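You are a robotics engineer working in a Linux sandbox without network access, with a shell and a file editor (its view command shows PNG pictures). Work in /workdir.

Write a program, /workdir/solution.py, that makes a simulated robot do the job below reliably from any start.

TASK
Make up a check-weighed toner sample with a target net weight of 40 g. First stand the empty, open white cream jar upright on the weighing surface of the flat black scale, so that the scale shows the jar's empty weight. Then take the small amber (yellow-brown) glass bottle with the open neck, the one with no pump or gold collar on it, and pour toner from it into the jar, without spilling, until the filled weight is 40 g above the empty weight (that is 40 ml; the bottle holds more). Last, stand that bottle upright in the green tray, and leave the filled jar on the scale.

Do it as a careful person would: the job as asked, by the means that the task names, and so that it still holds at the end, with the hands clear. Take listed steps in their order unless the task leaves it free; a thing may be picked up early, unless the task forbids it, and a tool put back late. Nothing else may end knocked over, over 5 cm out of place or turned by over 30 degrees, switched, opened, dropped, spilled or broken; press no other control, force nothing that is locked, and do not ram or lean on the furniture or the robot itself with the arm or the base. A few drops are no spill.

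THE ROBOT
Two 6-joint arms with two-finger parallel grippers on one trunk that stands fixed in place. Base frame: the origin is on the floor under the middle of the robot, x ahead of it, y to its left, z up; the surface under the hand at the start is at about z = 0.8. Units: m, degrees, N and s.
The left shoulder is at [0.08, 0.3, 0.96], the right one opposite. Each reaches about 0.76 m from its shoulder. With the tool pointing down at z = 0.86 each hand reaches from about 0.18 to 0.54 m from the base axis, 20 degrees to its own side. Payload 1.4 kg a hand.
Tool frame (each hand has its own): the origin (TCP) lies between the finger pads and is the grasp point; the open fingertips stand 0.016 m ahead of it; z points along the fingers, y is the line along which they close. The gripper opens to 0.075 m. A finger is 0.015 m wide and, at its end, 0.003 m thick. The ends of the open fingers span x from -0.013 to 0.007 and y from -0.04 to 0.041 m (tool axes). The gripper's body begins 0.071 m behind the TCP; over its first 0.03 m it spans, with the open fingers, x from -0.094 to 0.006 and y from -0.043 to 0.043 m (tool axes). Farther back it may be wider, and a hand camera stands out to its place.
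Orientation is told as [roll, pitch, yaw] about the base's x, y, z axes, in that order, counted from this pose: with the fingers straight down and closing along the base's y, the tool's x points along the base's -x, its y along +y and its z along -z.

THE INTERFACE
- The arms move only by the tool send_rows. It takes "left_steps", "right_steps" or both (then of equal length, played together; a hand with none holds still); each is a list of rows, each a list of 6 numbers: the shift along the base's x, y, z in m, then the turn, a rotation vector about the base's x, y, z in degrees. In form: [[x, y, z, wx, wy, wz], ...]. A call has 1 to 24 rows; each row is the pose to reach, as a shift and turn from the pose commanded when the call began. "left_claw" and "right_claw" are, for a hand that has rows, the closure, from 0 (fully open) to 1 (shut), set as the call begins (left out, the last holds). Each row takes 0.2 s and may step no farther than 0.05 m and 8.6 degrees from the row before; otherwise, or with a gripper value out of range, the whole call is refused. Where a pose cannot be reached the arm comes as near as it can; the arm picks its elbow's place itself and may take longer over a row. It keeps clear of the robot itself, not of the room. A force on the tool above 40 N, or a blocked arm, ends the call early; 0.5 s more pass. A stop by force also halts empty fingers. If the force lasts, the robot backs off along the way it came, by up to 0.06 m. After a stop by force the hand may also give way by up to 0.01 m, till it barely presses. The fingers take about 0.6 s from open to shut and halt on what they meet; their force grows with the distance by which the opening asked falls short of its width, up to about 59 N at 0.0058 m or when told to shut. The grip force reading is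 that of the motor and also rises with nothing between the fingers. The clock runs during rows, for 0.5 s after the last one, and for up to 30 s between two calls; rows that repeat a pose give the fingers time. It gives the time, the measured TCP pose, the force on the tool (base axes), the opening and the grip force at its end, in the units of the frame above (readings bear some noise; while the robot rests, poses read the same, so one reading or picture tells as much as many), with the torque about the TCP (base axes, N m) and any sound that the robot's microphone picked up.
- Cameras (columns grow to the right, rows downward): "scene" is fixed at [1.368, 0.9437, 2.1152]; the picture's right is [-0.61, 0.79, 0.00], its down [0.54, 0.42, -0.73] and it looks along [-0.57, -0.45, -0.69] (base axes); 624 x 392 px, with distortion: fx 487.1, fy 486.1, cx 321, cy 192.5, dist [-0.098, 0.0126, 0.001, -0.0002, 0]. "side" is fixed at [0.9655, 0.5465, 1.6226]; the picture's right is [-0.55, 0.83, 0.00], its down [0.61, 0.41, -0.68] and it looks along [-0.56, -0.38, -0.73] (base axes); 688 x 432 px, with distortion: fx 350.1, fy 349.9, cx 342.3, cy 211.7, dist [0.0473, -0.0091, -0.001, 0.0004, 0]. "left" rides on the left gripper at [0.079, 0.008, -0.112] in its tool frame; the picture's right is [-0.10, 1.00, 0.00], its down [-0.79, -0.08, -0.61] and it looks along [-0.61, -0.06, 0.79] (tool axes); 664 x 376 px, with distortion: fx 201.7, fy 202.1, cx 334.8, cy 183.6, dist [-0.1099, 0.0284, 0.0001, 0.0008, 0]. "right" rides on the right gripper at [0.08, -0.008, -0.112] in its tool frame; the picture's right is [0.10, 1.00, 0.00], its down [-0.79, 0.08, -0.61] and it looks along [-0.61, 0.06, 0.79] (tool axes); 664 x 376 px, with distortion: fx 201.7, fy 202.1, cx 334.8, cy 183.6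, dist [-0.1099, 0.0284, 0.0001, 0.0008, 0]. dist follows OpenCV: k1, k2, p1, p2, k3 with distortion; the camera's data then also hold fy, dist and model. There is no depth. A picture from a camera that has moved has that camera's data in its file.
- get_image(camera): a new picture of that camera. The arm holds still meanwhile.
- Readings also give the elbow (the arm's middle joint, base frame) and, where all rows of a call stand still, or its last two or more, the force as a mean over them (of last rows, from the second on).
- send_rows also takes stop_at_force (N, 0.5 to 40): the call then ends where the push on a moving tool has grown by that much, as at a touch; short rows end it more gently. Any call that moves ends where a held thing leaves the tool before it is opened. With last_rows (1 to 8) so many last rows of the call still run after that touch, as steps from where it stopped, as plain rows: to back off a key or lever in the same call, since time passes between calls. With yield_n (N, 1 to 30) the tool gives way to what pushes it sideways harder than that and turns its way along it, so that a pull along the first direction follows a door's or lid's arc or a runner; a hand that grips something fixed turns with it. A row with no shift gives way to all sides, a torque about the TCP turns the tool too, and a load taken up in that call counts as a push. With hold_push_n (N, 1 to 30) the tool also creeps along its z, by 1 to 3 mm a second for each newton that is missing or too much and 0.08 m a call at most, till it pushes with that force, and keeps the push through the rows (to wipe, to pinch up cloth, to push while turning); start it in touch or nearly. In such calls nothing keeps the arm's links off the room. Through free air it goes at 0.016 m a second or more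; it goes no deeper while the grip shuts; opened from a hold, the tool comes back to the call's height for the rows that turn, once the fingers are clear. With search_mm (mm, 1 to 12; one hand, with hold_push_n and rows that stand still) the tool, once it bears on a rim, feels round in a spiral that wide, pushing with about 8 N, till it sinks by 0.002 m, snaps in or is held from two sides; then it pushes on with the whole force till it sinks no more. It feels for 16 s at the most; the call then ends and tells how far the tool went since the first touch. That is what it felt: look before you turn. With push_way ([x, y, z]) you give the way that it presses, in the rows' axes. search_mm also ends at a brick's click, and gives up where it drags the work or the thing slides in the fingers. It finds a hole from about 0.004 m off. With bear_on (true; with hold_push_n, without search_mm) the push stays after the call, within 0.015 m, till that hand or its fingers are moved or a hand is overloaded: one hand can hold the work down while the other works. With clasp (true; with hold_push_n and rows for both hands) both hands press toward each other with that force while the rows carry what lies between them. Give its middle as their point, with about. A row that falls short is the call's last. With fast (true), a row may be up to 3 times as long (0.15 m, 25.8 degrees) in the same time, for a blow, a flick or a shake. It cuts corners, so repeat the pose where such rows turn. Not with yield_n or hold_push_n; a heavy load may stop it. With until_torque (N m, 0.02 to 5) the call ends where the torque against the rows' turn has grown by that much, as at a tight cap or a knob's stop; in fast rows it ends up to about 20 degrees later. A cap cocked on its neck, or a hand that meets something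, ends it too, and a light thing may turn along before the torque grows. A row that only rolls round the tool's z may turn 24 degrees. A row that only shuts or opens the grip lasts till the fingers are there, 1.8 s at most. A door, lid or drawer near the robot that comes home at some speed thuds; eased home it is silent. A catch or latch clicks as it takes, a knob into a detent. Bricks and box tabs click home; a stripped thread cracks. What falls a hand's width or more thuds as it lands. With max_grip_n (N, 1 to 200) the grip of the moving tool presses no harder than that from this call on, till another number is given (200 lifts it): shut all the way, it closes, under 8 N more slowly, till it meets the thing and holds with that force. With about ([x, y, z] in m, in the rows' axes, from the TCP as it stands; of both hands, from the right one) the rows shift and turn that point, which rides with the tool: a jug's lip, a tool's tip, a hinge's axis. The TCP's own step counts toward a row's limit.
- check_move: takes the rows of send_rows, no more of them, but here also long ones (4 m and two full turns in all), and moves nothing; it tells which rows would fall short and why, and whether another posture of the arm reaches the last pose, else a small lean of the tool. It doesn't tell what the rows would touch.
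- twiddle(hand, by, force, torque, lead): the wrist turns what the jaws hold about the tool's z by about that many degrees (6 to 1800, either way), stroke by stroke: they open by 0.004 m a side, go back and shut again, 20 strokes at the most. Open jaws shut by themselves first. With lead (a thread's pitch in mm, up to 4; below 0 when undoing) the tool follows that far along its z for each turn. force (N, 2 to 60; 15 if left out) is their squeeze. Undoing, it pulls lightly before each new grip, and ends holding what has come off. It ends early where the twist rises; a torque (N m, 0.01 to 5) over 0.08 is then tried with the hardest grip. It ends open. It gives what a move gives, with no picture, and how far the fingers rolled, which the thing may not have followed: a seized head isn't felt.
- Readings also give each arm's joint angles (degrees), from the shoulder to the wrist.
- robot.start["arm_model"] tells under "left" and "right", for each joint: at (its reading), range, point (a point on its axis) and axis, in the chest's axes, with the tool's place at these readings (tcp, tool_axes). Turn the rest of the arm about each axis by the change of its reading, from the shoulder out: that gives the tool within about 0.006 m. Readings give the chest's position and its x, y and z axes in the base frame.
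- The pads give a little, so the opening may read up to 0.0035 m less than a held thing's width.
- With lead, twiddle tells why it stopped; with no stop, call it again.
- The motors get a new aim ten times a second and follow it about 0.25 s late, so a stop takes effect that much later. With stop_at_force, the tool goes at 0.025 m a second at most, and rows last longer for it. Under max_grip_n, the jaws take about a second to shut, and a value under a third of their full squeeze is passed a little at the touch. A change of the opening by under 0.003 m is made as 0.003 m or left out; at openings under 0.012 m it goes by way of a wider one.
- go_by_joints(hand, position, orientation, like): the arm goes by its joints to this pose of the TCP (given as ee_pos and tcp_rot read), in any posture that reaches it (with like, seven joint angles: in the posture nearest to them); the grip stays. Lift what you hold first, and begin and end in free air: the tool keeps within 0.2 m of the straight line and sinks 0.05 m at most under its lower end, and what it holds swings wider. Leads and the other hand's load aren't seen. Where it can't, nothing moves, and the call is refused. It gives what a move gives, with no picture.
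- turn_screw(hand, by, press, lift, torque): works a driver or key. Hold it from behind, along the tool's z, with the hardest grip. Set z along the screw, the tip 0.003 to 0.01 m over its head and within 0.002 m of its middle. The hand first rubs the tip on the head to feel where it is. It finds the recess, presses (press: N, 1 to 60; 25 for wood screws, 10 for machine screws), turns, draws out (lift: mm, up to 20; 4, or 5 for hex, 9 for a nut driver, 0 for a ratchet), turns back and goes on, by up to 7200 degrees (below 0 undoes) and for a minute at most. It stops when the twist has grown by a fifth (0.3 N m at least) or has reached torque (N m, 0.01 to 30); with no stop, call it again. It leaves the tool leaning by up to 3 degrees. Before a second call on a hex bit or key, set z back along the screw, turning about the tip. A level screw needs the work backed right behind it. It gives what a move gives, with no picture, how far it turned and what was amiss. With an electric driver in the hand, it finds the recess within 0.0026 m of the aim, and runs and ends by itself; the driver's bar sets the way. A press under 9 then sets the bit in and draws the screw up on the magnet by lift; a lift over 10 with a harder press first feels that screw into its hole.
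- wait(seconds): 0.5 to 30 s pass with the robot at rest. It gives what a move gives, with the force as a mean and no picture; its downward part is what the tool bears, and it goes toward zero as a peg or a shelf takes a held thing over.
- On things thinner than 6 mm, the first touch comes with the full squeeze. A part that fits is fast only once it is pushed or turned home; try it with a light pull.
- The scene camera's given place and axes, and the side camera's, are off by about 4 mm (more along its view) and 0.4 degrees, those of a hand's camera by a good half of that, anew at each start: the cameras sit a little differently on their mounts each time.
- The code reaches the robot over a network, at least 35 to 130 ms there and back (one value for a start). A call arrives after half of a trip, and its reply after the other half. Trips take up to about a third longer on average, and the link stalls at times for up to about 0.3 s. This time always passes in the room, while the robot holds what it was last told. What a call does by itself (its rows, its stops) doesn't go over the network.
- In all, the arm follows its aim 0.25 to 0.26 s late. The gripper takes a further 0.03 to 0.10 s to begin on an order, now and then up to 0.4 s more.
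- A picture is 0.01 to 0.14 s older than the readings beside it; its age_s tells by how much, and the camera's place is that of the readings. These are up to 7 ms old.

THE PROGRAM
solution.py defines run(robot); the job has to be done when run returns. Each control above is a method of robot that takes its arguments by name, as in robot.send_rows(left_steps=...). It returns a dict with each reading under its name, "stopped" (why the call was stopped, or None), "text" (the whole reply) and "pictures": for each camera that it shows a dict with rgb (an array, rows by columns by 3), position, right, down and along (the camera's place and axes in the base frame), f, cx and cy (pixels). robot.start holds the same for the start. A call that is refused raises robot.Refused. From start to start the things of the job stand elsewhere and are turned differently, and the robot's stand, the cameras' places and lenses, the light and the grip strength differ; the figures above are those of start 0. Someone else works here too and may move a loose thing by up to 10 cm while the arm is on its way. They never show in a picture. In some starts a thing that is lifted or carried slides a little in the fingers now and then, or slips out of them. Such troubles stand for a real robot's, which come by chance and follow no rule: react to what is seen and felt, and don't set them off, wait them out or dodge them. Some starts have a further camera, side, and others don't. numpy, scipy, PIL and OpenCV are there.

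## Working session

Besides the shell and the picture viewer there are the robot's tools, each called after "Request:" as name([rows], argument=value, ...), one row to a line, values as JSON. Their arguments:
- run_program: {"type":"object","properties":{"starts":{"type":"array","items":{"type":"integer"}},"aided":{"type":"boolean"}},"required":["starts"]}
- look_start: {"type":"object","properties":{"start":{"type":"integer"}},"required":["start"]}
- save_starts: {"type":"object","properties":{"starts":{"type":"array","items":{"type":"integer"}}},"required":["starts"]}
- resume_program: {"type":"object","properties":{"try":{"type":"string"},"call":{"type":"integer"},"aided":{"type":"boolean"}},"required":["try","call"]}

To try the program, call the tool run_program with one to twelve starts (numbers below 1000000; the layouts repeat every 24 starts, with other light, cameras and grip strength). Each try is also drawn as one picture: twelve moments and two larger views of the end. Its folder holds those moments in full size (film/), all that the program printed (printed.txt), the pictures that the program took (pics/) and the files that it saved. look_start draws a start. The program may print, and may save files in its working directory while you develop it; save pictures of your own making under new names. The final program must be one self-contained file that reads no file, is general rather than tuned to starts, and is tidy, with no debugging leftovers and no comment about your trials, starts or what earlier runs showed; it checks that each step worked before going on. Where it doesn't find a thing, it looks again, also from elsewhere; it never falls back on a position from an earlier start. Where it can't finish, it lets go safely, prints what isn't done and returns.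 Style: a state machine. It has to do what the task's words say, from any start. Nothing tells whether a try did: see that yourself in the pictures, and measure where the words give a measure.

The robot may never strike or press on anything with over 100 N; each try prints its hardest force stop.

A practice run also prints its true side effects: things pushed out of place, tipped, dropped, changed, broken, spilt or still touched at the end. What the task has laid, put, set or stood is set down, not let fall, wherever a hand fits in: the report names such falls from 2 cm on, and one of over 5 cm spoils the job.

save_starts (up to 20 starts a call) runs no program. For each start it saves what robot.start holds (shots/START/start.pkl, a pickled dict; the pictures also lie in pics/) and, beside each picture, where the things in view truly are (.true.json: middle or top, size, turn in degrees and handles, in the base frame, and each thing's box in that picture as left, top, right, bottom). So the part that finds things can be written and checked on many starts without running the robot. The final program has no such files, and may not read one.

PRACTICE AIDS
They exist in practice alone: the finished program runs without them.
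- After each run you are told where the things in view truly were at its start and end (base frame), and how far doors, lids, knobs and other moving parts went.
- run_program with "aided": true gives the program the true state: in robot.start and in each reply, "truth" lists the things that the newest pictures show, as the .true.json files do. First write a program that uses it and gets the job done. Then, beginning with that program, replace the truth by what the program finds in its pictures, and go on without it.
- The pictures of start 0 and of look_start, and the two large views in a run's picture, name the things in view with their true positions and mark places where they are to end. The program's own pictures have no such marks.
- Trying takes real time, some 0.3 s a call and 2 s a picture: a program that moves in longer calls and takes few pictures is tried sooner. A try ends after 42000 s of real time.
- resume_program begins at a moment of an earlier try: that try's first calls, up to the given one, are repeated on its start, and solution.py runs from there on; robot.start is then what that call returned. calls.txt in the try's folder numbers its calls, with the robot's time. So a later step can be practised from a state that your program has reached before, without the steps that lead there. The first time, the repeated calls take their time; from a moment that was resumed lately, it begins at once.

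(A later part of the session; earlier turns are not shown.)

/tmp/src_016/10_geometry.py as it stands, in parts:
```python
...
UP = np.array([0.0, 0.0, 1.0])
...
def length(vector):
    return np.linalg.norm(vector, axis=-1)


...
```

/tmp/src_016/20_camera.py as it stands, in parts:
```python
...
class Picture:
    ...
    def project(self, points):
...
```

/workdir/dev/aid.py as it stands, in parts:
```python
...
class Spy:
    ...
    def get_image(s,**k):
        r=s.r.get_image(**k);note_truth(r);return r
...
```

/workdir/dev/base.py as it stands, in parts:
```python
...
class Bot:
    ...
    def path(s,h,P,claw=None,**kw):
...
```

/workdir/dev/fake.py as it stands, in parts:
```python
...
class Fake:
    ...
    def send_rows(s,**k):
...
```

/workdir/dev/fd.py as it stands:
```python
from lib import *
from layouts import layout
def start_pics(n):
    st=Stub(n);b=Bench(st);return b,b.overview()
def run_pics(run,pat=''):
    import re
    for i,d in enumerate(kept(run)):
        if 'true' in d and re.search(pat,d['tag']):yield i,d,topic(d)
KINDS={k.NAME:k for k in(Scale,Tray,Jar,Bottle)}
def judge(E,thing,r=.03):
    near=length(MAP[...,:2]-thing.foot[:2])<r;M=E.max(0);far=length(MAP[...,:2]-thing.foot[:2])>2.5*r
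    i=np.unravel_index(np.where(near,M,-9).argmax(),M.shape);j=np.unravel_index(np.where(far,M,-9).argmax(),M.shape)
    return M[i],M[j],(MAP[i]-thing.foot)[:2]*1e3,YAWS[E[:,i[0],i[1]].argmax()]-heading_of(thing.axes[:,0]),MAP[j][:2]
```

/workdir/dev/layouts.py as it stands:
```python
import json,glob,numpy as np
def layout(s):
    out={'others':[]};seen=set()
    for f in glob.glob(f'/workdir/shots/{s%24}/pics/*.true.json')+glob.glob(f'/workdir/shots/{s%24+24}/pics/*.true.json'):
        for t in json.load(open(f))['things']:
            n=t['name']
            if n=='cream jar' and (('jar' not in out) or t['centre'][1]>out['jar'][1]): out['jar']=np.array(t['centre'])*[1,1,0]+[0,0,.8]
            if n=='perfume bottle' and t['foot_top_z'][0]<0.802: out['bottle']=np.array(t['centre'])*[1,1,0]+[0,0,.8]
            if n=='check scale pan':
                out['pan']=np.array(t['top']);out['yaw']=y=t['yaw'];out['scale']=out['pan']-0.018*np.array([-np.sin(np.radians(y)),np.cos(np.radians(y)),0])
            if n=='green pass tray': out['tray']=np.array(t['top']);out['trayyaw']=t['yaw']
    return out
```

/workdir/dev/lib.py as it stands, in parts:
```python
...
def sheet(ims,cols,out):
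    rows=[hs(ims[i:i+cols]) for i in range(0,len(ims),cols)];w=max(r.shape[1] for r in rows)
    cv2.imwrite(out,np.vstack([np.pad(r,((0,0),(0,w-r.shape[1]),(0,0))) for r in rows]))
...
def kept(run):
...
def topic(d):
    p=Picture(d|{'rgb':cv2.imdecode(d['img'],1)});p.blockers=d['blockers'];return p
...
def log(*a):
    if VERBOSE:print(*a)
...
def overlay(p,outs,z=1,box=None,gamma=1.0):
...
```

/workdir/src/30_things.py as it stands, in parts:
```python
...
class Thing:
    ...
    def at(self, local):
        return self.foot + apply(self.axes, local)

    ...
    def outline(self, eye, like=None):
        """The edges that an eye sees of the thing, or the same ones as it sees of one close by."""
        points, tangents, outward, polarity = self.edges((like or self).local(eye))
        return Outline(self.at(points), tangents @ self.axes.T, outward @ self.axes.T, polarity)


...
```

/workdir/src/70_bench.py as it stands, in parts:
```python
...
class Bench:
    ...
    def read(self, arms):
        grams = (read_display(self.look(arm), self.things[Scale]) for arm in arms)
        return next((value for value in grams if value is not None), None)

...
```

```bash
cd /workdir && cat src/20_camera.py; cat dev/pv.py
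```

```text
# ----------------------------------------------------------------------------
# Cameras and outline fitting
# ----------------------------------------------------------------------------

class Picture:
    """A picture with its lens, and the image planes worked out from it."""

    def __init__(self, data):
        self.rgb = np.asarray(data["rgb"], np.float32)
        self.focal = np.array([data["f"], data.get("fy", data["f"])], float)
        self.centre = np.array([data["cx"], data["cy"]], float)
        self.dist = np.asarray(data.get("dist", np.zeros(5)), float)
        self.position = np.asarray(data["position"], float)
        axes = np.stack([data["right"], data["down"], data["along"]], 1)
        self.axes = Rotation.from_matrix(axes).as_matrix()
        self.blockers = np.zeros((0, 4))
        self._planes = {}

    def placed(self, position, axes):
        """The same picture, taken to be made from another camera pose."""
        other = object.__new__(Picture)
        other.__dict__.update(self.__dict__, position=position, axes=axes)
        return other

    def nudged(self, twist):
        return self.placed(self.position + twist[:3], from_rotvec(twist[3:]) @ self.axes)

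    def project(self, points):
        local = (points - self.position) @ self.axes
        depth = np.maximum(local[..., 2], 1e-3)
        x, y = np.clip(local[..., 0] / depth, -4, 4), np.clip(local[..., 1] / depth, -4, 4)
        k1, k2, p1, p2, k3 = self.dist
        r2 = x * x + y * y
        gain = 1 + r2 * (k1 + r2 * (k2 + r2 * k3))
        bent = np.stack([x * gain + 2 * p1 * x * y + p2 * (r2 + 2 * x * x),
                         y * gain + p1 * (r2 + 2 * y * y) + 2 * p2 * x * y], -1)
        return self.centre + self.focal * bent

    def inside(self, pixels, border=2):
        size = np.array(self.rgb.shape[1::-1])
        return ((pixels >= border) & (pixels <= size - 1 - border)).all(-1)

    def shows(self, points, border=2):
        """Whether points lie in the frame with no part of the robot in front of them."""
        ahead = unit(points - self.position) @ self.axes[:, 2] > 0.3
        framed = self.inside(self.project(points), border)
        return ahead & framed & ~hidden(self.position, points, self.blockers)

    def pixel_size(self, point):
        """Metres that one pixel covers at a point."""
        return length(point - self.position) / self.focal[0]

    def plane(self, name, blur=0.7):
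        """'light' is the root of the brightness; 'amber' and 'green' are colour shares
        with the picture's own colour cast taken out, and 'vivid' is any colour."""
        key = (name, round(blur, 1))
        if key not in self._planes:
            if "balanced" not in self._planes:
                self._planes["balanced"] = white_balanced(self.rgb)
            r, g, b = cv2.split(cv2.GaussianBlur(self._planes["balanced"], (0, 0), blur))
            total = (r + g + b) / 3 + 12.0
            if name == "light":
                plane = np.sqrt(total / 128.0)
            elif name == "amber":
                plane = (r - b) / total
            elif name == "green":
                plane = (g - np.maximum(r, b)) / total
            else:
                plane = (np.maximum(np.maximum(r, g), b) - np.minimum(np.minimum(r, g), b)) / total
            self._planes[key] = plane.astype(np.float32)
        return self._planes[key]

    def sample(self, name, pixels, blur=0.7):
        return sample(self.plane(name, blur), pixels)


def hidden(first, second, spheres):
    """Whether one of the spheres lies between a point and each of some other points."""
    offset, ray = spheres[:, :3] - first, second - first
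    ahead = unit(ray) @ offset.T
    hit = ((offset ** 2).sum(1) - ahead ** 2 < spheres[:, 3] ** 2) & (ahead > 0)
    return (hit & (ahead < length(ray)[..., None])).any(-1)


def white_balanced(rgb):
    """Takes out the colour cast, given that most of the room is grey."""
    pixels = rgb[::3, ::3].reshape(-1, 3)
    pixels = pixels[(pixels.min(1) > 35) & (pixels.max(1) < 240)]
    if len(pixels) < 100:
        return rgb
    shares = pixels / pixels.mean(1, keepdims=True)
    cast = np.median(shares, 0)
    for spread in (0.08, 0.05):
        near = length(shares - cast) < spread
        if near.any():
            cast = np.median(shares[near], 0)
    return (rgb / cast).astype(np.float32)


def sample(plane, pixels):
    flat = pixels.reshape(-1, 2).astype(np.float32)
    count = len(flat)
    flat = np.pad(flat, ((0, -count % 1024), (0, 0))).reshape(-1, 1024, 2)
    values = cv2.remap(plane, flat, None, cv2.INTER_LINEAR, borderMode=cv2.BORDER_REPLICATE)
    return values.ravel()[:count].reshape(pixels.shape[:-1])


class Outline:
    """Points on a thing's edges: the edge's tangent there, a direction that points
    out across it, and whether the outside is lighter (1), darker (-1) or either (0)."""

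    def __init__(self, points, tangents, outward, polarity):
        self.points, self.tangents, self.outward = points, tangents, outward
        self.polarity = np.asarray(polarity, float)

    def seen_in(self, picture):
        """The points' pixels and the edges' outward normals in the picture."""
        pixels = picture.project(self.points)
        along = picture.project(self.points + 1e-4 * self.tangents) - pixels
        out = picture.project(self.points + 1e-4 * self.outward) - pixels
        normals = unit(np.stack([along[..., 1], -along[..., 0]], -1))
        return pixels, normals * np.sign((normals * out).sum(-1))[..., None]

    def signed(self, step):
        return np.where(self.polarity == 0, np.abs(step), step * self.polarity)


def edge_steps(picture, name, pixels, normals, blur):
    """How much lighter a plane is just outside the edge points than just inside."""
    reach = 1.3 * blur * normals
    return picture.sample(name, pixels + reach, blur) - picture.sample(name, pixels - reach, blur)


class Fit:
    """Result of fit_outline: the values, how well the edges pin them down (inverse
    covariance), and the share of the visible outline that lies on an edge."""

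    def __init__(self, values, information, support, visible):
        self.values, self.information = values, information
        self.support, self.visible = support, visible


def fit_outline(model, sigma, planes=("light",), softness=1.0, contrast=0.06):
    """Fits values, expected at 0 within sigma, so that model(values), a picture and an
    outline, lies on the picture's edges: a random search first, then least squares."""
    sigma = np.asarray(sigma, float)
    count = len(sigma)
    mean = np.zeros(count)

    def linearised(at):
        picture, outline = model(at * sigma)
        pixels, normals = outline.seen_in(picture)
        moved = [model((at + 1e-3 * e) * sigma) for e in np.eye(count)]
        jacobian = np.stack([(p.project(o.points) - pixels) * 1e3 for p, o in moved], -1)
        return picture, outline, pixels, normals, jacobian, picture.shows(outline.points)

    def response(picture, outline, pixels, normals, blur):
        steps = [edge_steps(picture, name, pixels, normals, blur) for name in planes]
        return sum(outline.signed(step) for step in steps)

    random, spread = np.random.default_rng(0), np.eye(count)
    for blur in (4.0, 3.0, 3.0, 2.0, 2.0, 1.4, 1.4):
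        picture, outline, pixels, normals, jacobian, visible = linearised(mean)
        trials = random.multivariate_normal(np.zeros(count), spread, 1200)
        moved = pixels + np.einsum("nij,tj->tni", jacobian, trials)
        evidence = np.tanh(response(picture, outline, moved, normals, blur) / (2 * contrast))
        score = (evidence * (visible & picture.inside(moved))).sum(1)
        best = trials[np.argsort(score - 0.5 * ((mean + trials) ** 2).sum(1))[-60:]]
        mean, spread = mean + best.mean(0), 1.3 * np.cov(best.T)
    for reach in softness * np.array([5.0, 3.0, 2.0, 2.0]):
        picture, outline, pixels, normals, jacobian, visible = linearised(mean)
        offsets = np.arange(-reach, reach + 0.1, 0.5)
        probes = pixels + offsets[:, None, None] * normals
        profile = response(picture, outline, probes, normals, 0.7 * softness).T
        peak = profile.max(1)
        near = np.abs(offsets - offsets[profile.argmax(1), None]) < 1.6 * softness
        crest = np.clip(profile - 0.6 * peak[:, None], 0, None) * near
        found = crest @ offsets / (crest.sum(1) + 1e-9)
        trust = visible * np.clip(peak / contrast, 0, 1)
        rows, step = np.einsum("nij,ni->nj", jacobian, normals), np.zeros(count)
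        for _ in range(6):
            weight = trust / (1 + ((found - rows @ step) / (0.35 * reach)) ** 2)
            information = rows.T @ (rows * weight[:, None])
            step = np.linalg.solve(information + np.eye(count), rows.T @ (weight * found) - mean)
        mean = mean + step
    support = (weight > 0.4).sum() / max(visible.sum(), 1)
    return Fit(mean * sigma, information / np.outer(sigma, sigma), support, visible.mean())


# pv.py RUN:IDX[,IDX] ... : pictures with believed (red) and true (green) outlines
from fd import *
ims=[]
for a in sys.argv[1:]:
    run,ids=a.split(':');K=kept(run)
    for i in map(int,ids.split(',')):
        d=K[i];p=topic(d)
        outs=[np.vstack([KINDS[n](*v).outline(p.position).points for n,v in d.get(k,{}).items()]+[np.zeros((0,3))]) for k in('believed','true')]
        if os.environ.get('PLAIN'):outs=[]
        im=overlay(p,[o[p.shows(o)] for o in outs if len(o)],float(os.environ.get('Z',1.2)));cv2.putText(im,f'{run} {i} {d["hand"]} {d["tag"]}',(2,12),0,.45,(0,255,255));ims.append(im)
sheet(ims,int(os.environ.get('C',2)),'../view/a.png')
```

```bash
cd /workdir/dev && PLAIN=1 python pv.py 017_start70:66,67,68,77,78,79
```

```text
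(no output)
```

View /workdir/view/a.png

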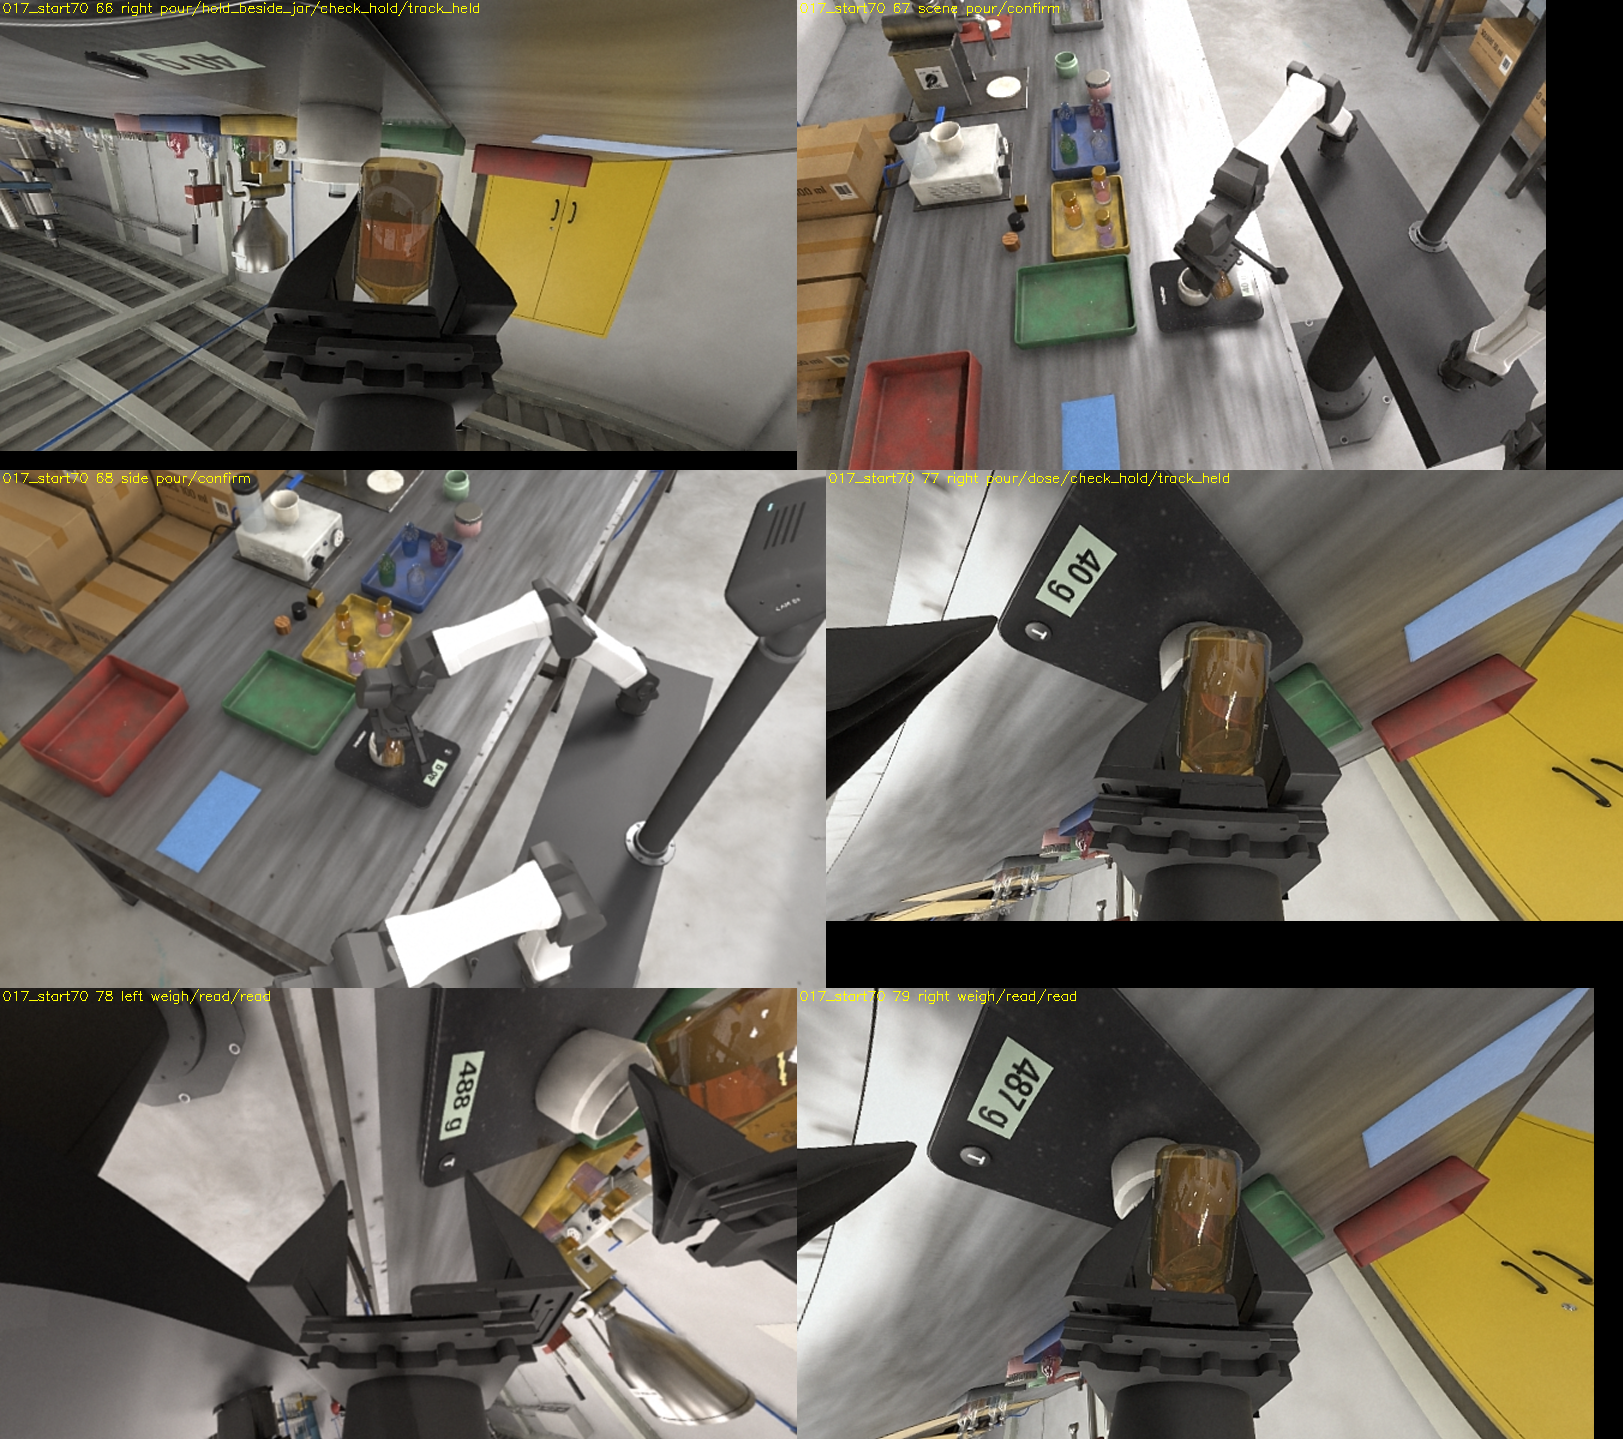

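```bash
cd /workdir/dev && cat fd.py lib.py; cat > h1.py <<'E'
from fd import *
import glob
for run in sorted(os.path.basename(r) for r in glob.glob('../runs/01[5-7]_*')):
    K=kept(run);last=None
    for i,d in enumerate(K):
        if not d['tag'].endswith('track_held'):continue
        for hand,name,foot,axes,pose in d['held']:
            ts=[t for t in d['truth'] if t['name']=={'jar':'cream jar','bottle':'perfume bottle'}[name] and 'centre' in t]
            kind=KINDS[name];c=kind(foot,axes).at(kind.HEIGHT/2*UP)
            ts=[t for t in ts if length(np.array(t['centre'])-c)<.06]
            if not ts:continue
            t=min(ts,key=lambda t:length(np.array(t['centre'])-c))
            if last is None and run.endswith('70'):print(t)
            last=1
            loc=(np.array(t['centre'])-pose[0])@pose[1]
            print(run,i,hand[0],name,d['tag'].split('/')[-3:][0][:12],(loc*1e3).round(),'tilt',t['tilt'],round(float(kind(foot,axes).tilt)))
E
python h1.py > /tmp/h1.txt; wc -l /tmp/h1.txt; grep -v '^01' /tmp/h1.txt | cut -c1-600; grep start70 /tmp/h1.txt; awk '{d=$(NF-1)-$NF; if (d>4||d<-4) print}' /tmp/h1.txt | head -60
```

```text
from lib import *
from layouts import layout
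def start_pics(n):
    st=Stub(n);b=Bench(st);return b,b.overview()
def run_pics(run,pat=''):
    import re
    for i,d in enumerate(kept(run)):
        if 'true' in d and re.search(pat,d['tag']):yield i,d,topic(d)
KINDS={k.NAME:k for k in(Scale,Tray,Jar,Bottle)}
def judge(E,thing,r=.03):
    near=length(MAP[...,:2]-thing.foot[:2])<r;M=E.max(0);far=length(MAP[...,:2]-thing.foot[:2])>2.5*r
    i=np.unravel_index(np.where(near,M,-9).argmax(),M.shape);j=np.unravel_index(np.where(far,M,-9).argmax(),M.shape)
    return M[i],M[j],(MAP[i]-thing.foot)[:2]*1e3,YAWS[E[:,i[0],i[1]].argmax()]-heading_of(thing.axes[:,0]),MAP[j][:2]
import glob,pickle,sys,json,os
import numpy as np
np.set_printoptions(precision=4,suppress=True,linewidth=200)
_src=''.join(open(f).read() for f in sorted(glob.glob('/workdir/src/*.py')))
exec(compile(_src,'solution_src','exec'),globals())
def from_rpy(r): return Rotation.from_euler('xyz',r,degrees=True).as_matrix()@FINGERS_DOWN
def hs(ims):
    h=max(i.shape[0] for i in ims);return np.hstack([np.pad(i,((0,h-i.shape[0]),(0,0),(0,0))) for i in ims])
def sheet(ims,cols,out):
    rows=[hs(ims[i:i+cols]) for i in range(0,len(ims),cols)];w=max(r.shape[1] for r in rows)
    cv2.imwrite(out,np.vstack([np.pad(r,((0,0),(0,w-r.shape[1]),(0,0))) for r in rows]))
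def rect(pic,o,u,v,ur,vr,res,gamma=1.0,st=None):
    U,V=np.meshgrid(np.arange(*ur,res),np.arange(*vr,res))
    px=pic.project(o+U[...,None]*u+V[...,None]*v).astype(np.float32)
    im=cv2.remap(pic.rgb,px,None,cv2.INTER_CUBIC)[:,:,::-1]
    im=(np.clip(im/255.,0,1)**gamma*255).astype(np.uint8).copy()
    if st:
        for a in np.arange(np.ceil(ur[0]/st)*st,ur[1],st):
            x=int(round((a-ur[0])/res));im[::4,min(x,im.shape[1]-1)]=(0,0,255);cv2.putText(im,str(int(round(a*1000))),(x+1,12),0,0.35,(0,0,255))
        for a in np.arange(np.ceil(vr[0]/st)*st,vr[1],st):
            x=int(round((a-vr[0])/res));im[min(x,im.shape[0]-1),::4]=(0,0,255);cv2.putText(im,str(int(round(a*1000))),(0,x-1),0,0.35,(0,0,255))
    return im
def kept(run):
    out=[]
    for fn in sorted(glob.glob(f'/workdir/runs/{run}/kept*.pkl'),key=lambda s:(len(s),s)):
        with open(fn,'rb') as f:
            while True:
                try:d=pickle.load(f)
                except EOFError:break
                out.append(d)
    return out
def topic(d):
    p=Picture(d|{'rgb':cv2.imdecode(d['img'],1)});p.blockers=d['blockers'];return p
VERBOSE=False
def log(*a):
    if VERBOSE:print(*a)
class Stub:
    def __init__(s,n=0): s.start=pickle.load(open(f'/workdir/shots/{n}/start.pkl','rb'))
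    def get_image(s,camera): return s.start
def things_of(s):
    from layouts import layout
    L=layout(s)
    return Scale(at_height(L['scale'],.8),turn(2,L['yaw'])),Jar(L['jar']),Bottle(L['bottle']),Tray(at_height(L['tray'],.8),turn(2,L['trayyaw']))
def overlay(p,outs,z=1,box=None,gamma=1.0):
    im=(255*(p.rgb[:,:,::-1]/255)**gamma).astype(np.uint8);o=np.zeros(2)
    if box is not None:
        c,w,h=box;im=cv2.getRectSubPix(im,(w,h),tuple(float(round(x)) for x in c));o=np.round(c)-[(w-1)/2,(h-1)/2]
    im=cv2.resize(im,None,fx=z,fy=z,interpolation=cv2.INTER_CUBIC)
    for pts,col in zip(outs,[(0,0,255),(0,255,0),(255,0,0)]):
        for q,v in zip(p.project(pts),p.shows(pts)):
            cv2.circle(im,tuple(int(round(x)) for x in np.clip((q-o+.5)*z-.5,-99,9999)),1,col if v else (0,255,255),-1)
    return im
275 /tmp/h1.txt
{'name': 'cream jar', 'centre': [0.433, -0.253, 0.883], 'size': [0.068, 0.068, 0.056], 'yaw': 136.0, 'tilt': 1, 'foot_top_z': [0.854, 0.912]}
017_start70 33 r jar pick [ 3.  2. -2.] tilt 1 1
017_start70 38 r jar place [ 3. -0. -0.] tilt 1 0
017_start70 65 r bottle pick [ -2.   0. -13.] tilt 4 4
017_start70 66 r bottle hold_beside_ [ -6.  -0. -18.] tilt 12 2
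017_start70 77 r bottle dose [ -4.  -2. -23.] tilt 46 57
015_start25 97 l bottle pour [7. 0. 2.] tilt 89 95
015_start25 102 l bottle pour [ 8. -0.  1.] tilt 92 98
015_start25 106 l bottle pour [7. 0. 1.] tilt 93 99
015_start25 110 l bottle pour [7. 0. 1.] tilt 94 100
015_start25 121 l bottle place [ 6. -3.  0.] tilt 13 3
017_start51 44 r jar place [11. -1.  6.] tilt 5 0
017_start66 106 l bottle place [-1.  0. -7.] tilt 8 0
017_start70 66 r bottle hold_beside_ [ -6.  -0. -18.] tilt 12 2
017_start70 77 r bottle dose [ -4.  -2. -23.] tilt 46 57
```

```bash
cd /workdir/dev && grep -E 'start66|start25' /tmp/h1.txt; grep -E 'gap=' ../runs/017_start66/log.txt | sed 's/.*t=\([0-9.]*\).*gap=\([0-9.]*\).*/\1:\2/' | awk -F: '$2!=p{printf "%s ",$0;p=$2}'; cat > h2.py <<'E'
from fd import *
ims=[]
for a in sys.argv[1:]:
    run,ids=a.split(':');K=kept(run)
    for i in map(int,ids.split(',')):
        d=K[i];p=topic(d);p.blockers=np.zeros((0,4))
        hand,name,foot,axes,pose=d['held'][0];b=KINDS[name](foot,axes)
        im=overlay(p,[] if os.environ.get('PLAIN') else [b.outline(p.position).points],3.5,(p.project(pose[0])+[0,25],110,170),.75)
        cv2.putText(im,f'{run} {i}',(2,12),0,.45,(0,255,255));ims.append(im)
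sheet(ims,4,'../view/a.png')
E
python h2.py 017_start70:65,66,77 017_start66:106 015_start25:97,121 017_start60:$(grep 'start60.*bottle' /tmp/h1.txt | awk 'NR==2||NR==5{printf "%s%s",s,$2;s=","}')
```

```text
015_start25 42 l jar pick_jar [7. 1. 4.] tilt 2 2
015_start25 47 l jar place [ 6. -1.  2.] tilt 0 0
015_start25 63 l bottle pick_bottle [ 5. -2. -3.] tilt 4 3
015_start25 73 l bottle pour [ 6.  0. -0.] tilt 54 57
015_start25 76 l bottle pour [ 5. -0. -0.] tilt 55 57
015_start25 79 l bottle pour [ 7.  1. -0.] tilt 63 66
015_start25 82 l bottle pour [7. 0. 1.] tilt 72 74
015_start25 87 l bottle pour [8. 0. 1.] tilt 81 83
015_start25 93 l bottle pour [7. 1. 0.] tilt 90 92
015_start25 97 l bottle pour [7. 0. 2.] tilt 89 95
015_start25 102 l bottle pour [ 8. -0.  1.] tilt 92 98
015_start25 106 l bottle pour [7. 0. 1.] tilt 93 99
015_start25 110 l bottle pour [7. 0. 1.] tilt 94 100
015_start25 121 l bottle place [ 6. -3.  0.] tilt 13 3
017_start66 33 l jar pick [ 5. -0. -0.] tilt 2 1
017_start66 38 l jar place [ 3. -3. -3.] tilt 0 0
017_start66 49 l bottle pick [-4. -3. -8.] tilt 3 2
017_start66 50 l bottle hold_beside_ [-5. -1. -9.] tilt 3 1
017_start66 61 l bottle dose [-4. -2. -7.] tilt 58 57
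017_start66 64 l bottle dose [-5. -2. -6.] tilt 60 58
017_start66 67 l bottle dose [-5. -2. -7.] tilt 68 66
017_start66 72 l bottle dose [-5. -1. -7.] tilt 77 75
017_start66 80 l bottle dose [-6. -1. -6.] tilt 86 84
017_start66 86 l bottle dose [-6. -1. -7.] tilt 89 87
017_start66 90 l bottle dose [-6. -1. -6.] tilt 93 91
017_start66 94 l bottle dose [-6. -1. -7.] tilt 95 93
017_start66 101 l bottle hold_beside_ [-5. -3. -7.] tilt 4 1
017_start66 106 l bottle place [-1.  0. -7.] tilt 8 0
2.0:0.075 166.2:0.066 187.1:0.075 228.9:0.0432 247.3:0.075 252.0:0.0432 281.7:0.043 316.2:0.075 320.2:0.043 339.4:0.075 
```

View /workdir/view/a.png

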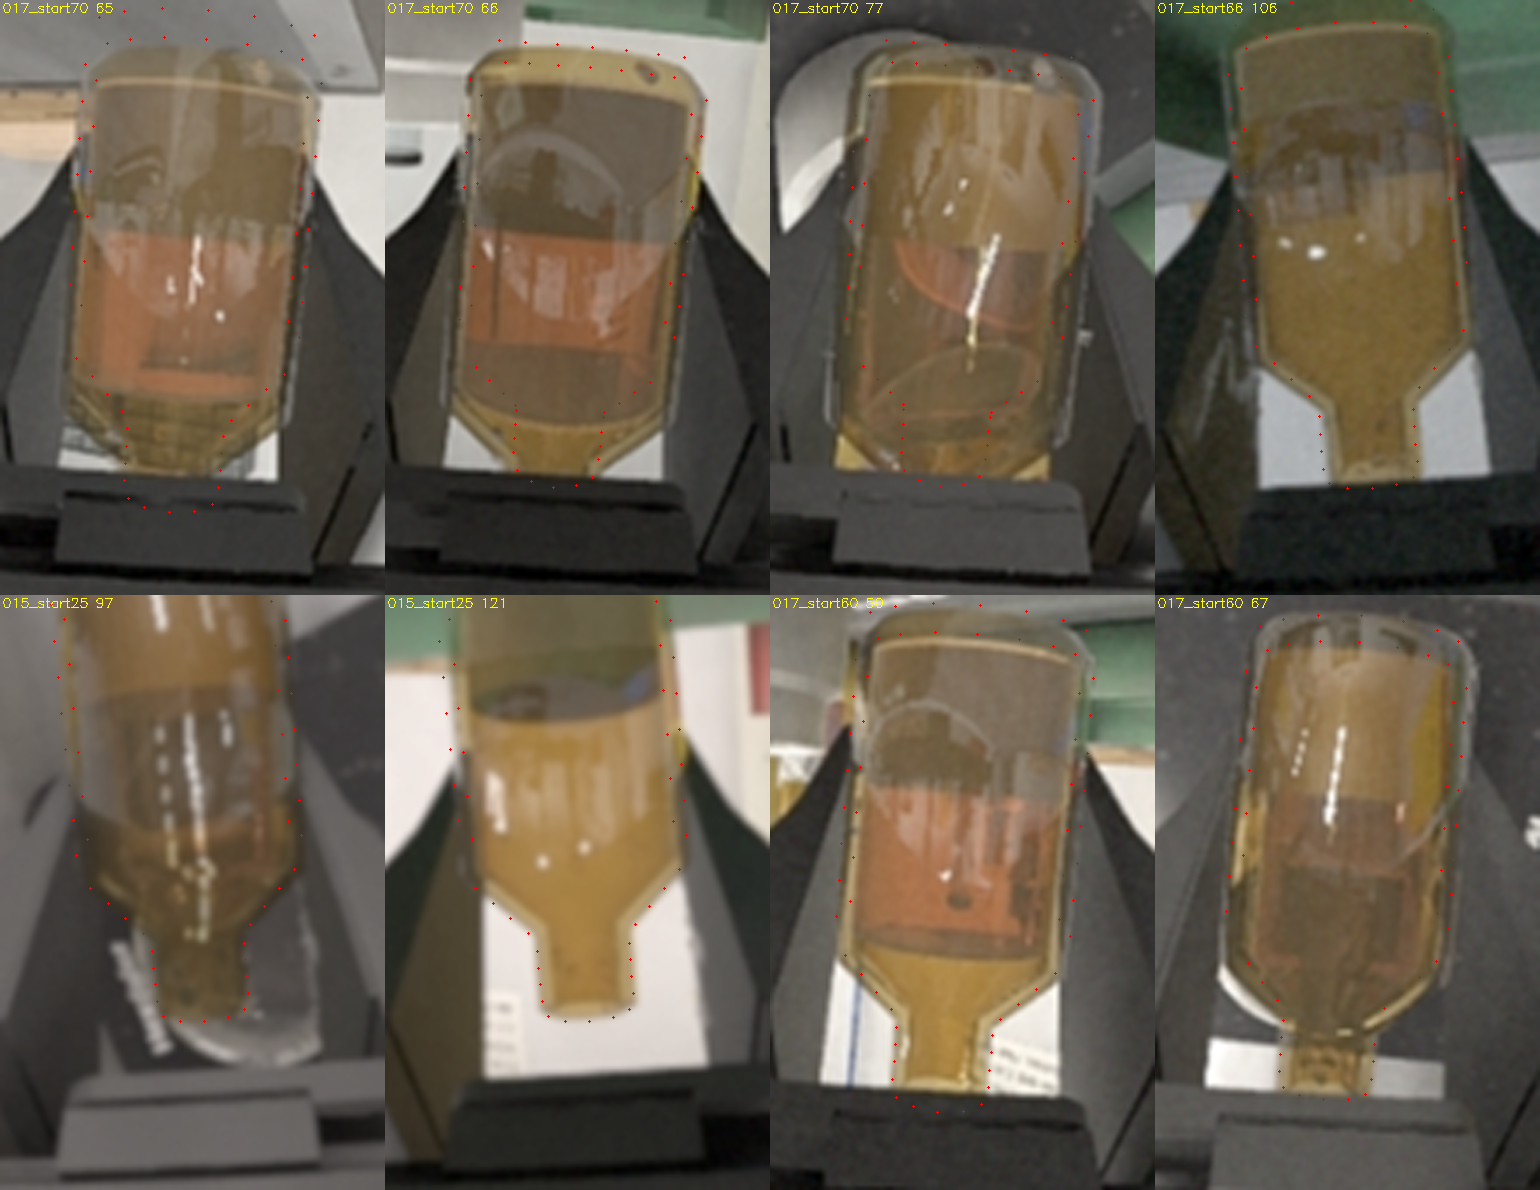

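```bash
cd /workdir/dev && for r in ../runs/01[5-7]_*; do echo -n "$(basename $r): "; grep -E 'gap=|slipped|STATE pick' $r/log.txt | sed 's/^ *\([lr]\) t=\([0-9.]*\).*gap=\([0-9.]*\).*/\1\3/; s/TROUBLE.*/SLIP/; s/STATE pick_\(.\).*/[\1]/' | grep -v '0.07[45]' | uniq | tr '\n' ' ' | sed 's/0\.0//g'; echo; done; python h2.py 017_start59:55 017_start70:65;  PLAIN=1 python pv.py 017_start59:54,55,63,72
```

```text
015_start24: [j] l668 l662 [b] l432 l SLIP [b] l434 l428 l427 l421 
015_start25: [j] l669 l33 SLIP [j] l672 [b] l414 
015_start32: [j] l65 [b] r426 r424 r414 
015_start40: [j] r672 r67 [b] l432 l429 l427 l421 
016_start50: [j] r663 [b] l426 l424 
016_start51: [j] l652 l252 SLIP [j] l664 l648 l288 SLIP [b] l416 l SLIP 
016_start52: [j] l668 [b] l43 
016_start53: [j] r658 r651 [b] r432 r43 r428 r421 
016_start54: [j] r671 [b] l426 l425 
016_start55: [j] l665 l657 l337 SLIP [j] l671 [j] l671 [b] r414 r413 
016_start57: [j] l663 l434 SLIP [j] r662 [b] l432 l431 l429 l426 
016_start58: [j] r668 [b] r433 
017_start51: [j] r672 [b] l412 
017_start59: [j] r672 [b] l427 l416 l SLIP [b] r43 r164 SLIP [b] r43 r SLIP 
017_start60: [j] r661 r651 [b] r433 r431 r426 
017_start61: [j] r664 [b] r419 r418 
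017_start63: [j] r66 [b] l413 
017_start65: [j] r67 r666 [b] r432 r428 r425 
017_start66: [j] l66 [b] l432 l43 
017_start67: [j] r668 r666 [b] l434 l432 
017_start68: [j] l666 [b] r427 r426 
017_start70: [j] r658 [b] r41 r162 SLIP [b] r417 r SLIP [b] r411 r401 
```

View /workdir/view/a.png

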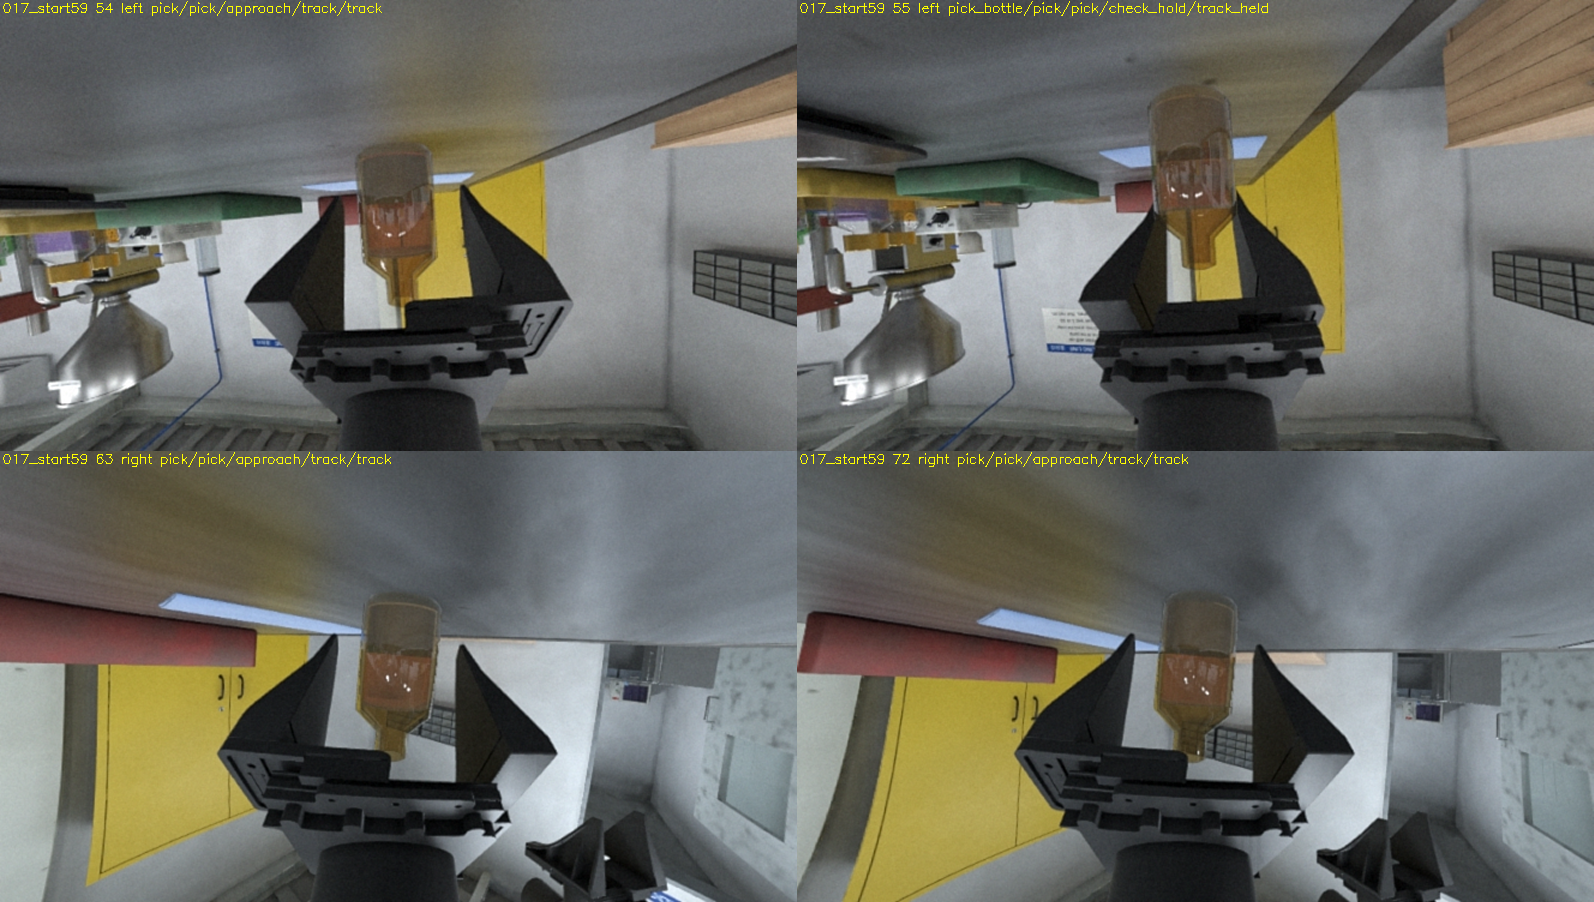

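```bash
cd /workdir && cat > solution.py <<'E'
import numpy as np
def show(robot,tag):
    for cam in ('right','scene'):
        r=robot.get_image(camera=cam)
    tr=r.get('truth') or []
    if isinstance(tr,dict): tr=tr.get('things',[])
    for t in tr:
        if t['name']=='perfume bottle' and t['centre'][1]>0.1: print(tag,t['centre'],t['tilt'],t['foot_top_z'])
def run(robot):
    print(robot.start['t'],robot.start['right_ee_pos'],robot.start['right_finger_gap'],robot.start['text'][-300:])
    show(robot,'a')
    robot.send_rows(right_steps=[[0]*6]*2,right_claw=0.0)
    show(robot,'b')
E
```

```text
(no output)
```

Request:
resume_program(try="017_start59", call=241, aided=true)

```text
start 59: the program ran to its end; ended at 327 s after 5 calls; force stops 0; side effects: used bottle tipped; spilled 33 ml or g; something was spilt; picture: runs/018_start59/film.png
truly, at the start (base frame, m): cream jar middle [0.341, -0.276, 0.828], turned 67.0 degrees; check scale pan top [0.423, -0.016, 0.818], turned -87.0 degrees; perfume bottle middle [0.469, 0.303, 0.844], turned 12.0 degrees; green pass tray top [0.701, -0.001, 0.804], turned -3.0 degrees; bottle collar middle [0.614, -0.303, 0.892], turned -117.0 degrees; crimped bottle middle [0.614, -0.303, 0.851], turned -117.0 degrees; check scale tare button middle [0.322, -0.076, 0.819], slid to -0.0 (shut 0.0, open 0.002); bottle collar middle [0.608, -0.173, 0.892], turned -169.0 degrees; crimped bottle middle [0.608, -0.173, 0.851], turned -169.0 degrees; perfume bottle middle [0.616, -0.448, 0.848], turned 75.0 degrees; collar tray middle [0.646, -0.236, 0.817], turned -87.0 degrees; wiping cloth middle [0.657, 0.285, 0.801], its own corners [[0.698, 0.387, 0.801], [0.696, 0.387, 0.803], [0.703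, 0.189, 0.803], [0.705, 0.188, 0.801]], 54% lying open; bottle collar middle [0.681, -0.234, 0.892], turned -11.0 degrees; check scale middle [0.405, -0.017, 0.809], turned -87.0 degrees; crimped bottle middle [0.681, -0.234, 0.851], turned -11.0 degrees; perfume bottle middle [0.696, -0.444, 0.848], turned -180.0 degrees
truly, at the end (base frame, m): cream jar middle [0.429, -0.011, 0.846], turned 156.0 degrees; check scale pan top [0.423, -0.016, 0.818], turned -87.0 degrees; perfume bottle middle [0.406, 0.177, 0.821], turned -163.0 degrees; green pass tray top [0.701, -0.001, 0.804], turned -3.0 degrees; wiping cloth middle [0.657, 0.285, 0.801], its own corners [[0.698, 0.387, 0.801], [0.696, 0.387, 0.803], [0.703, 0.189, 0.803], [0.705, 0.188, 0.801]], 54% lying open; check scale middle [0.405, -0.017, 0.809], turned -87.0 degrees; pass tray middle [0.701, -0.001, 0.817], turned -3.0 degrees; bottle collar middle [0.608, -0.173, 0.892], turned -169.0 degrees; crimped bottle middle [0.608, -0.173, 0.851], turned -169.0 degrees
truly, parts that move: check scale tare button slides from 0 (shut) to 2 (open) mm: -0 at the start, -0 to -0 on the way, -0 at the end
325.5 [0.4471, 0.2256, 0.8928] 0.0 w: [0.2089, -0.1019, 1.0929]
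right joints allow a turn about the tool's z of: [120.0, -120.0]
chest position: [-0.0, 0.0001, 0.9601]
chest axes: [[1.0, 0.0, 0.0], [0.0, 1.0, 0.0], [0.0, 0.0, 1.0]]
stopped in row 9 (right hand): the held thing left the tool; the commanded pose is now the measured one
a [0.405, 0.177, 0.821] 91 [0.798, 0.844]
b [0.406, 0.177, 0.821] 91 [0.798, 0.844]
```

```bash
cd /workdir/dev && grep -h GRIP_FORCE /tmp/src_016/30_things.py; cat > h3.py <<'E'
from fd import *
import glob,re
for run in sorted(os.path.basename(r) for r in glob.glob('../runs/01[5-7]_*')):
    K=kept(run);txt=open(f'../runs/{run}/log.txt').read()
    off=np.array(re.findall(r'scale err \[(.*?)\]',txt)[0].split(),float)/1e3
    out=[]
    for i,d in enumerate(K):
        if not d['tag'].endswith('track_held'):continue
        for hand,name,foot,axes,pose in d['held']:
            if name!='bottle':continue
            kind=KINDS[name];c=kind(foot,axes).at(kind.HEIGHT/2*UP)
            ts=[t for t in d['truth'] if t['name']=='perfume bottle' and 'centre' in t and length(np.array(t['centre'])-c)<.06]
            if not ts:continue
            t=ts[0];R=pose[1];up=axes[:,2];inw=np.cross(up,R[:,1]);inw*=-np.sign(inw@R[:,2])
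            v=np.array(t['centre'])-off-pose[0];b=c-pose[0]
            out.append(f"{hand[0]}{i}:{v@inw*1e3:.0f}/{b@inw*1e3:.0f},{44-v@up*1e3:.0f}/{44-b@up*1e3:.0f},{t['tilt']-kind(foot,axes).tilt:+.0f}")
    print(run[4:],' '.join(out[:3]+out[-4:]))
E
python h3.py; grep -A4 'off centre' ../runs/017_start70/log.txt | cut -c1-150
```

```text
    GRIP_HEIGHT, GRIP_FORCE = 0.032, 25
    GRIP_HEIGHT, GRIP_FORCE = 0.045, 40
start24 l65:-0/-1,47/45,+0 l75:0/-2,46/46,+1 l78:-0/-2,46/46,-1 l101:-1/-2,49/46,-1 l105:-0/-2,49/46,-1 l109:-1/-2,48/46,-0 l120:0/-2,49/46,+0
start25 l63:4/2,47/44,+1 l73:3/3,49/47,-3 l76:2/-0,48/47,-2 l102:3/-0,51/47,-6 l106:2/-0,50/47,-6 l110:3/-0,50/47,-6 l121:2/-0,50/47,+10
start32 r49:3/2,50/43,-0 r59:1/1,43/42,-0 r62:0/-5,42/39,+1 r81:1/-2,42/42,+2 r85:1/-2,42/42,+2 r89:1/-2,42/42,+2 r100:4/-2,44/42,+2
start40 l52:3/2,42/45,+0 l62:4/1,44/44,+1 l65:5/1,45/43,+2 l82:5/1,45/43,+2 l86:5/1,45/43,+2 l90:5/1,44/43,+2 l101:8/1,44/43,+3
start50 l49:2/1,45/46,+1 l59:3/-0,46/45,+0 l62:3/-0,45/45,+0 l114:3/1,47/45,+4 l118:4/1,48/45,+4 l124:3/1,48/45,+4 l135:4/1,46/45,+4
start51 l56:2/1,48/45,+1 l56:2/1,48/45,+1
start52 l50:0/-0,47/46,+1 l60:0/1,46/47,-2 l63:1/-0,47/47,-2 l89:1/-0,50/47,-2 l93:0/-0,50/47,-2 l97:1/-0,50/47,-2 l108:2/-0,50/47,-0
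start53 r56:2/-1,47/45,-0 r66:-0/-2,45/43,-1 r69:-1/-2,45/44,+1 r93:0/-2,45/44,+1 r97:-0/-2,45/44,+1 r101:0/-2,45/44,+1 r112:1/-2,48/44,-1
start54 l49:10/2,47/46,+1 l59:7/3,53/46,+2 l62:5/3,53/46,+2 l79:4/3,48/46,+1 l83:3/3,47/46,+2 l87:2/3,47/46,+2 l98:7/3,49/46,+2
start55 r64:4/2,48/44,-0 r74:4/1,45/42,+0 r77:3/1,44/43,+0 r104:2/1,43/43,-0 r108:2/1,43/43,+0 r112:2/1,43/43,+0 r123:3/1,46/43,+2
start57 l63:1/2,43/43,+0 l73:3/1,44/43,-1 l76:4/1,47/43,+2 l93:3/-3,47/42,+2 l97:2/1,46/43,+3 l101:3/1,47/43,+4 l112:4/1,45/43,+3
start58 r49:3/2,50/45,+0 r59:2/0,48/45,+1 r62:1/-1,46/45,-1 r89:0/-1,48/45,-0 r93:0/-1,47/45,-1 r97:0/-1,48/45,-1 r108:3/-1,47/45,+1
start51 l55:1/1,38/34,-1 l56:3/0,39/37,-0 l67:3/0,39/37,-1 l100:2/0,39/37,-3 l104:1/0,39/37,-3 l111:1/0,39/37,+1 l116:3/0,41/37,+1
start59 l55:7/-1,58/34,-0 l55:7/-1,58/34,-0
start60 r49:1/1,36/32,-0 r50:1/1,32/32,-1 r61:-0/1,32/32,-1 r85:-1/-8,32/32,+4 r89:-1/-8,32/32,+4 r96:-3/-8,32/32,+3 r101:1/-8,32/32,-4
start61 r49:2/0,42/33,+0 r50:-0/-2,39/35,-1 r61:-0/-2,35/35,-1 r88:-0/-9,34/35,+2 r92:-0/-9,33/35,+2 r99:-3/-9,39/35,+2 r104:1/-9,34/35,-3
start63 l50:2/4,34/34,+0 l51:6/-2,37/36,+2 l62:4/-0,38/37,-2 l86:3/-6,37/37,+3 l90:2/-6,37/37,+3 l97:1/-6,38/37,+3 l102:3/-6,38/37,+4
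start65 r57:2/-1,36/33,+0 r58:-2/-6,35/33,+2 r69:-2/-6,32/33,+1 r98:-1/-6,31/33,+2 r102:-0/-6,31/33,+1 r109:-3/-6,35/33,+2 r114:-1/-6,32/33,-2
start66 l49:3/2,37/35,+1 l50:5/1,35/36,+2 l61:4/1,37/36,+1 l90:1/-6,37/33,+2 l94:2/-6,37/33,+2 l101:3/-6,36/33,+3 l106:2/-2,39/36,+8
start67 l54:0/0,34/34,+1 l55:1/-0,35/39,+1 l66:1/-4,35/36,-2 l96:0/-4,34/36,-2 l100:0/-4,34/36,-2 l107:-1/-4,37/36,-0 l112:3/-4,34/36,+2
start68 r49:2/2,42/35,-0 r50:1/0,38/35,+0 r61:1/0,36/35,+0 r90:2/0,35/35,+1 r94:1/0,36/35,-0 r101:-1/0,39/35,+1 r106:-0/0,34/35,-1
start70 r65:8/6,35/32,-0 r66:13/1,31/31,+10 r77:19/1,31/31,-11 r65:8/6,35/32,-0 r66:13/1,31/31,+10 r77:19/1,31/31,-11
  off centre [ 0.0013 -0.0007  0.0007]
   r t=159.3 n=2 p=[ 0.4388 -0.2545  0.8269] miss=[-1.5 -0.3 -0.5 -0.   0.3  0.1] lead=[ 4.  0. -0.] gap=0.0658 
  plan rise right 0.0 (54, 18, 98) [  7.  15. 121.  15.  90.  -2.]
   r t=162.8 n=9 p=[ 0.437  -0.2548  0.8825] miss=[ 0.4  0.  -1.2  0.2 -0.9  0.1] lead=[ 4.  0. 10.] gap=0.0658 
    held err 33 [-3.  2.  1.] 1 1.3
--
  off centre [ 0.0004 -0.0004 -0.0052]
   r t=222.3 n=2 p=[0.3523 0.2976 0.8396] miss=[ 0.6 -0.1 -0.2  0.2 -0.1  0.1] lead=[-0. -0. -7.] gap=0.041 
  plan rise right 0.0 (15, 29, 95) [64. 61. 56.  8. 90. -2.]
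   r t=226.3 n=9 p=[0.3529 0.2959 0.8883] miss=[ 0.2  1.8  6.   1.9 -0.9  0. ] lead=[-0. -0. 10.] gap=0.0162 stopped in row 9 (right hand): the held t
TROUBLE the bottle slipped out of the right hand
--
  off centre [ 0.0016  0.0001 -0.0025]
   r t=267.2 n=2 p=[0.3521 0.292  0.8412] miss=[-0.1  0.  -1.4  0.  -0.1  0.1] lead=[-1.  0. -3.] gap=0.0417 
  plan rise right 0.0 (17, 27, 94) [64. 59. 59.  7. 90. -2.]
   r t=271.1 n=9 p=[0.3526 0.2924 0.8933] miss=[-0.5 -0.3  1.5  1.1 -0.6  0.1] lead=[-1.  0. 10.] gap=0.0 stopped in row 9 (right hand): the held thin
TROUBLE the bottle slipped out of the right hand
--
  off centre [ 0.0018 -0.0005 -0.0055]
   r t=313.9 n=2 p=[0.344  0.2772 0.8338] miss=[ 1.1 -1.   1.6 -0.2 -0.1 -0.2] lead=[ 1.  0. -6.] gap=0.0411 
  plan rise right 0.0 (26, 24, 95) [63. 55. 68.  2. 90. -3.]
   r t=317.4 n=9 p=[0.341  0.2691 0.8726] miss=[ 4.2  7.2 17.6  3.2 -1.8 -0.3] lead=[ 1.  0. 10.] gap=0.0411 
    held err 65 [-2. -4. -2.] 4 4.1
```

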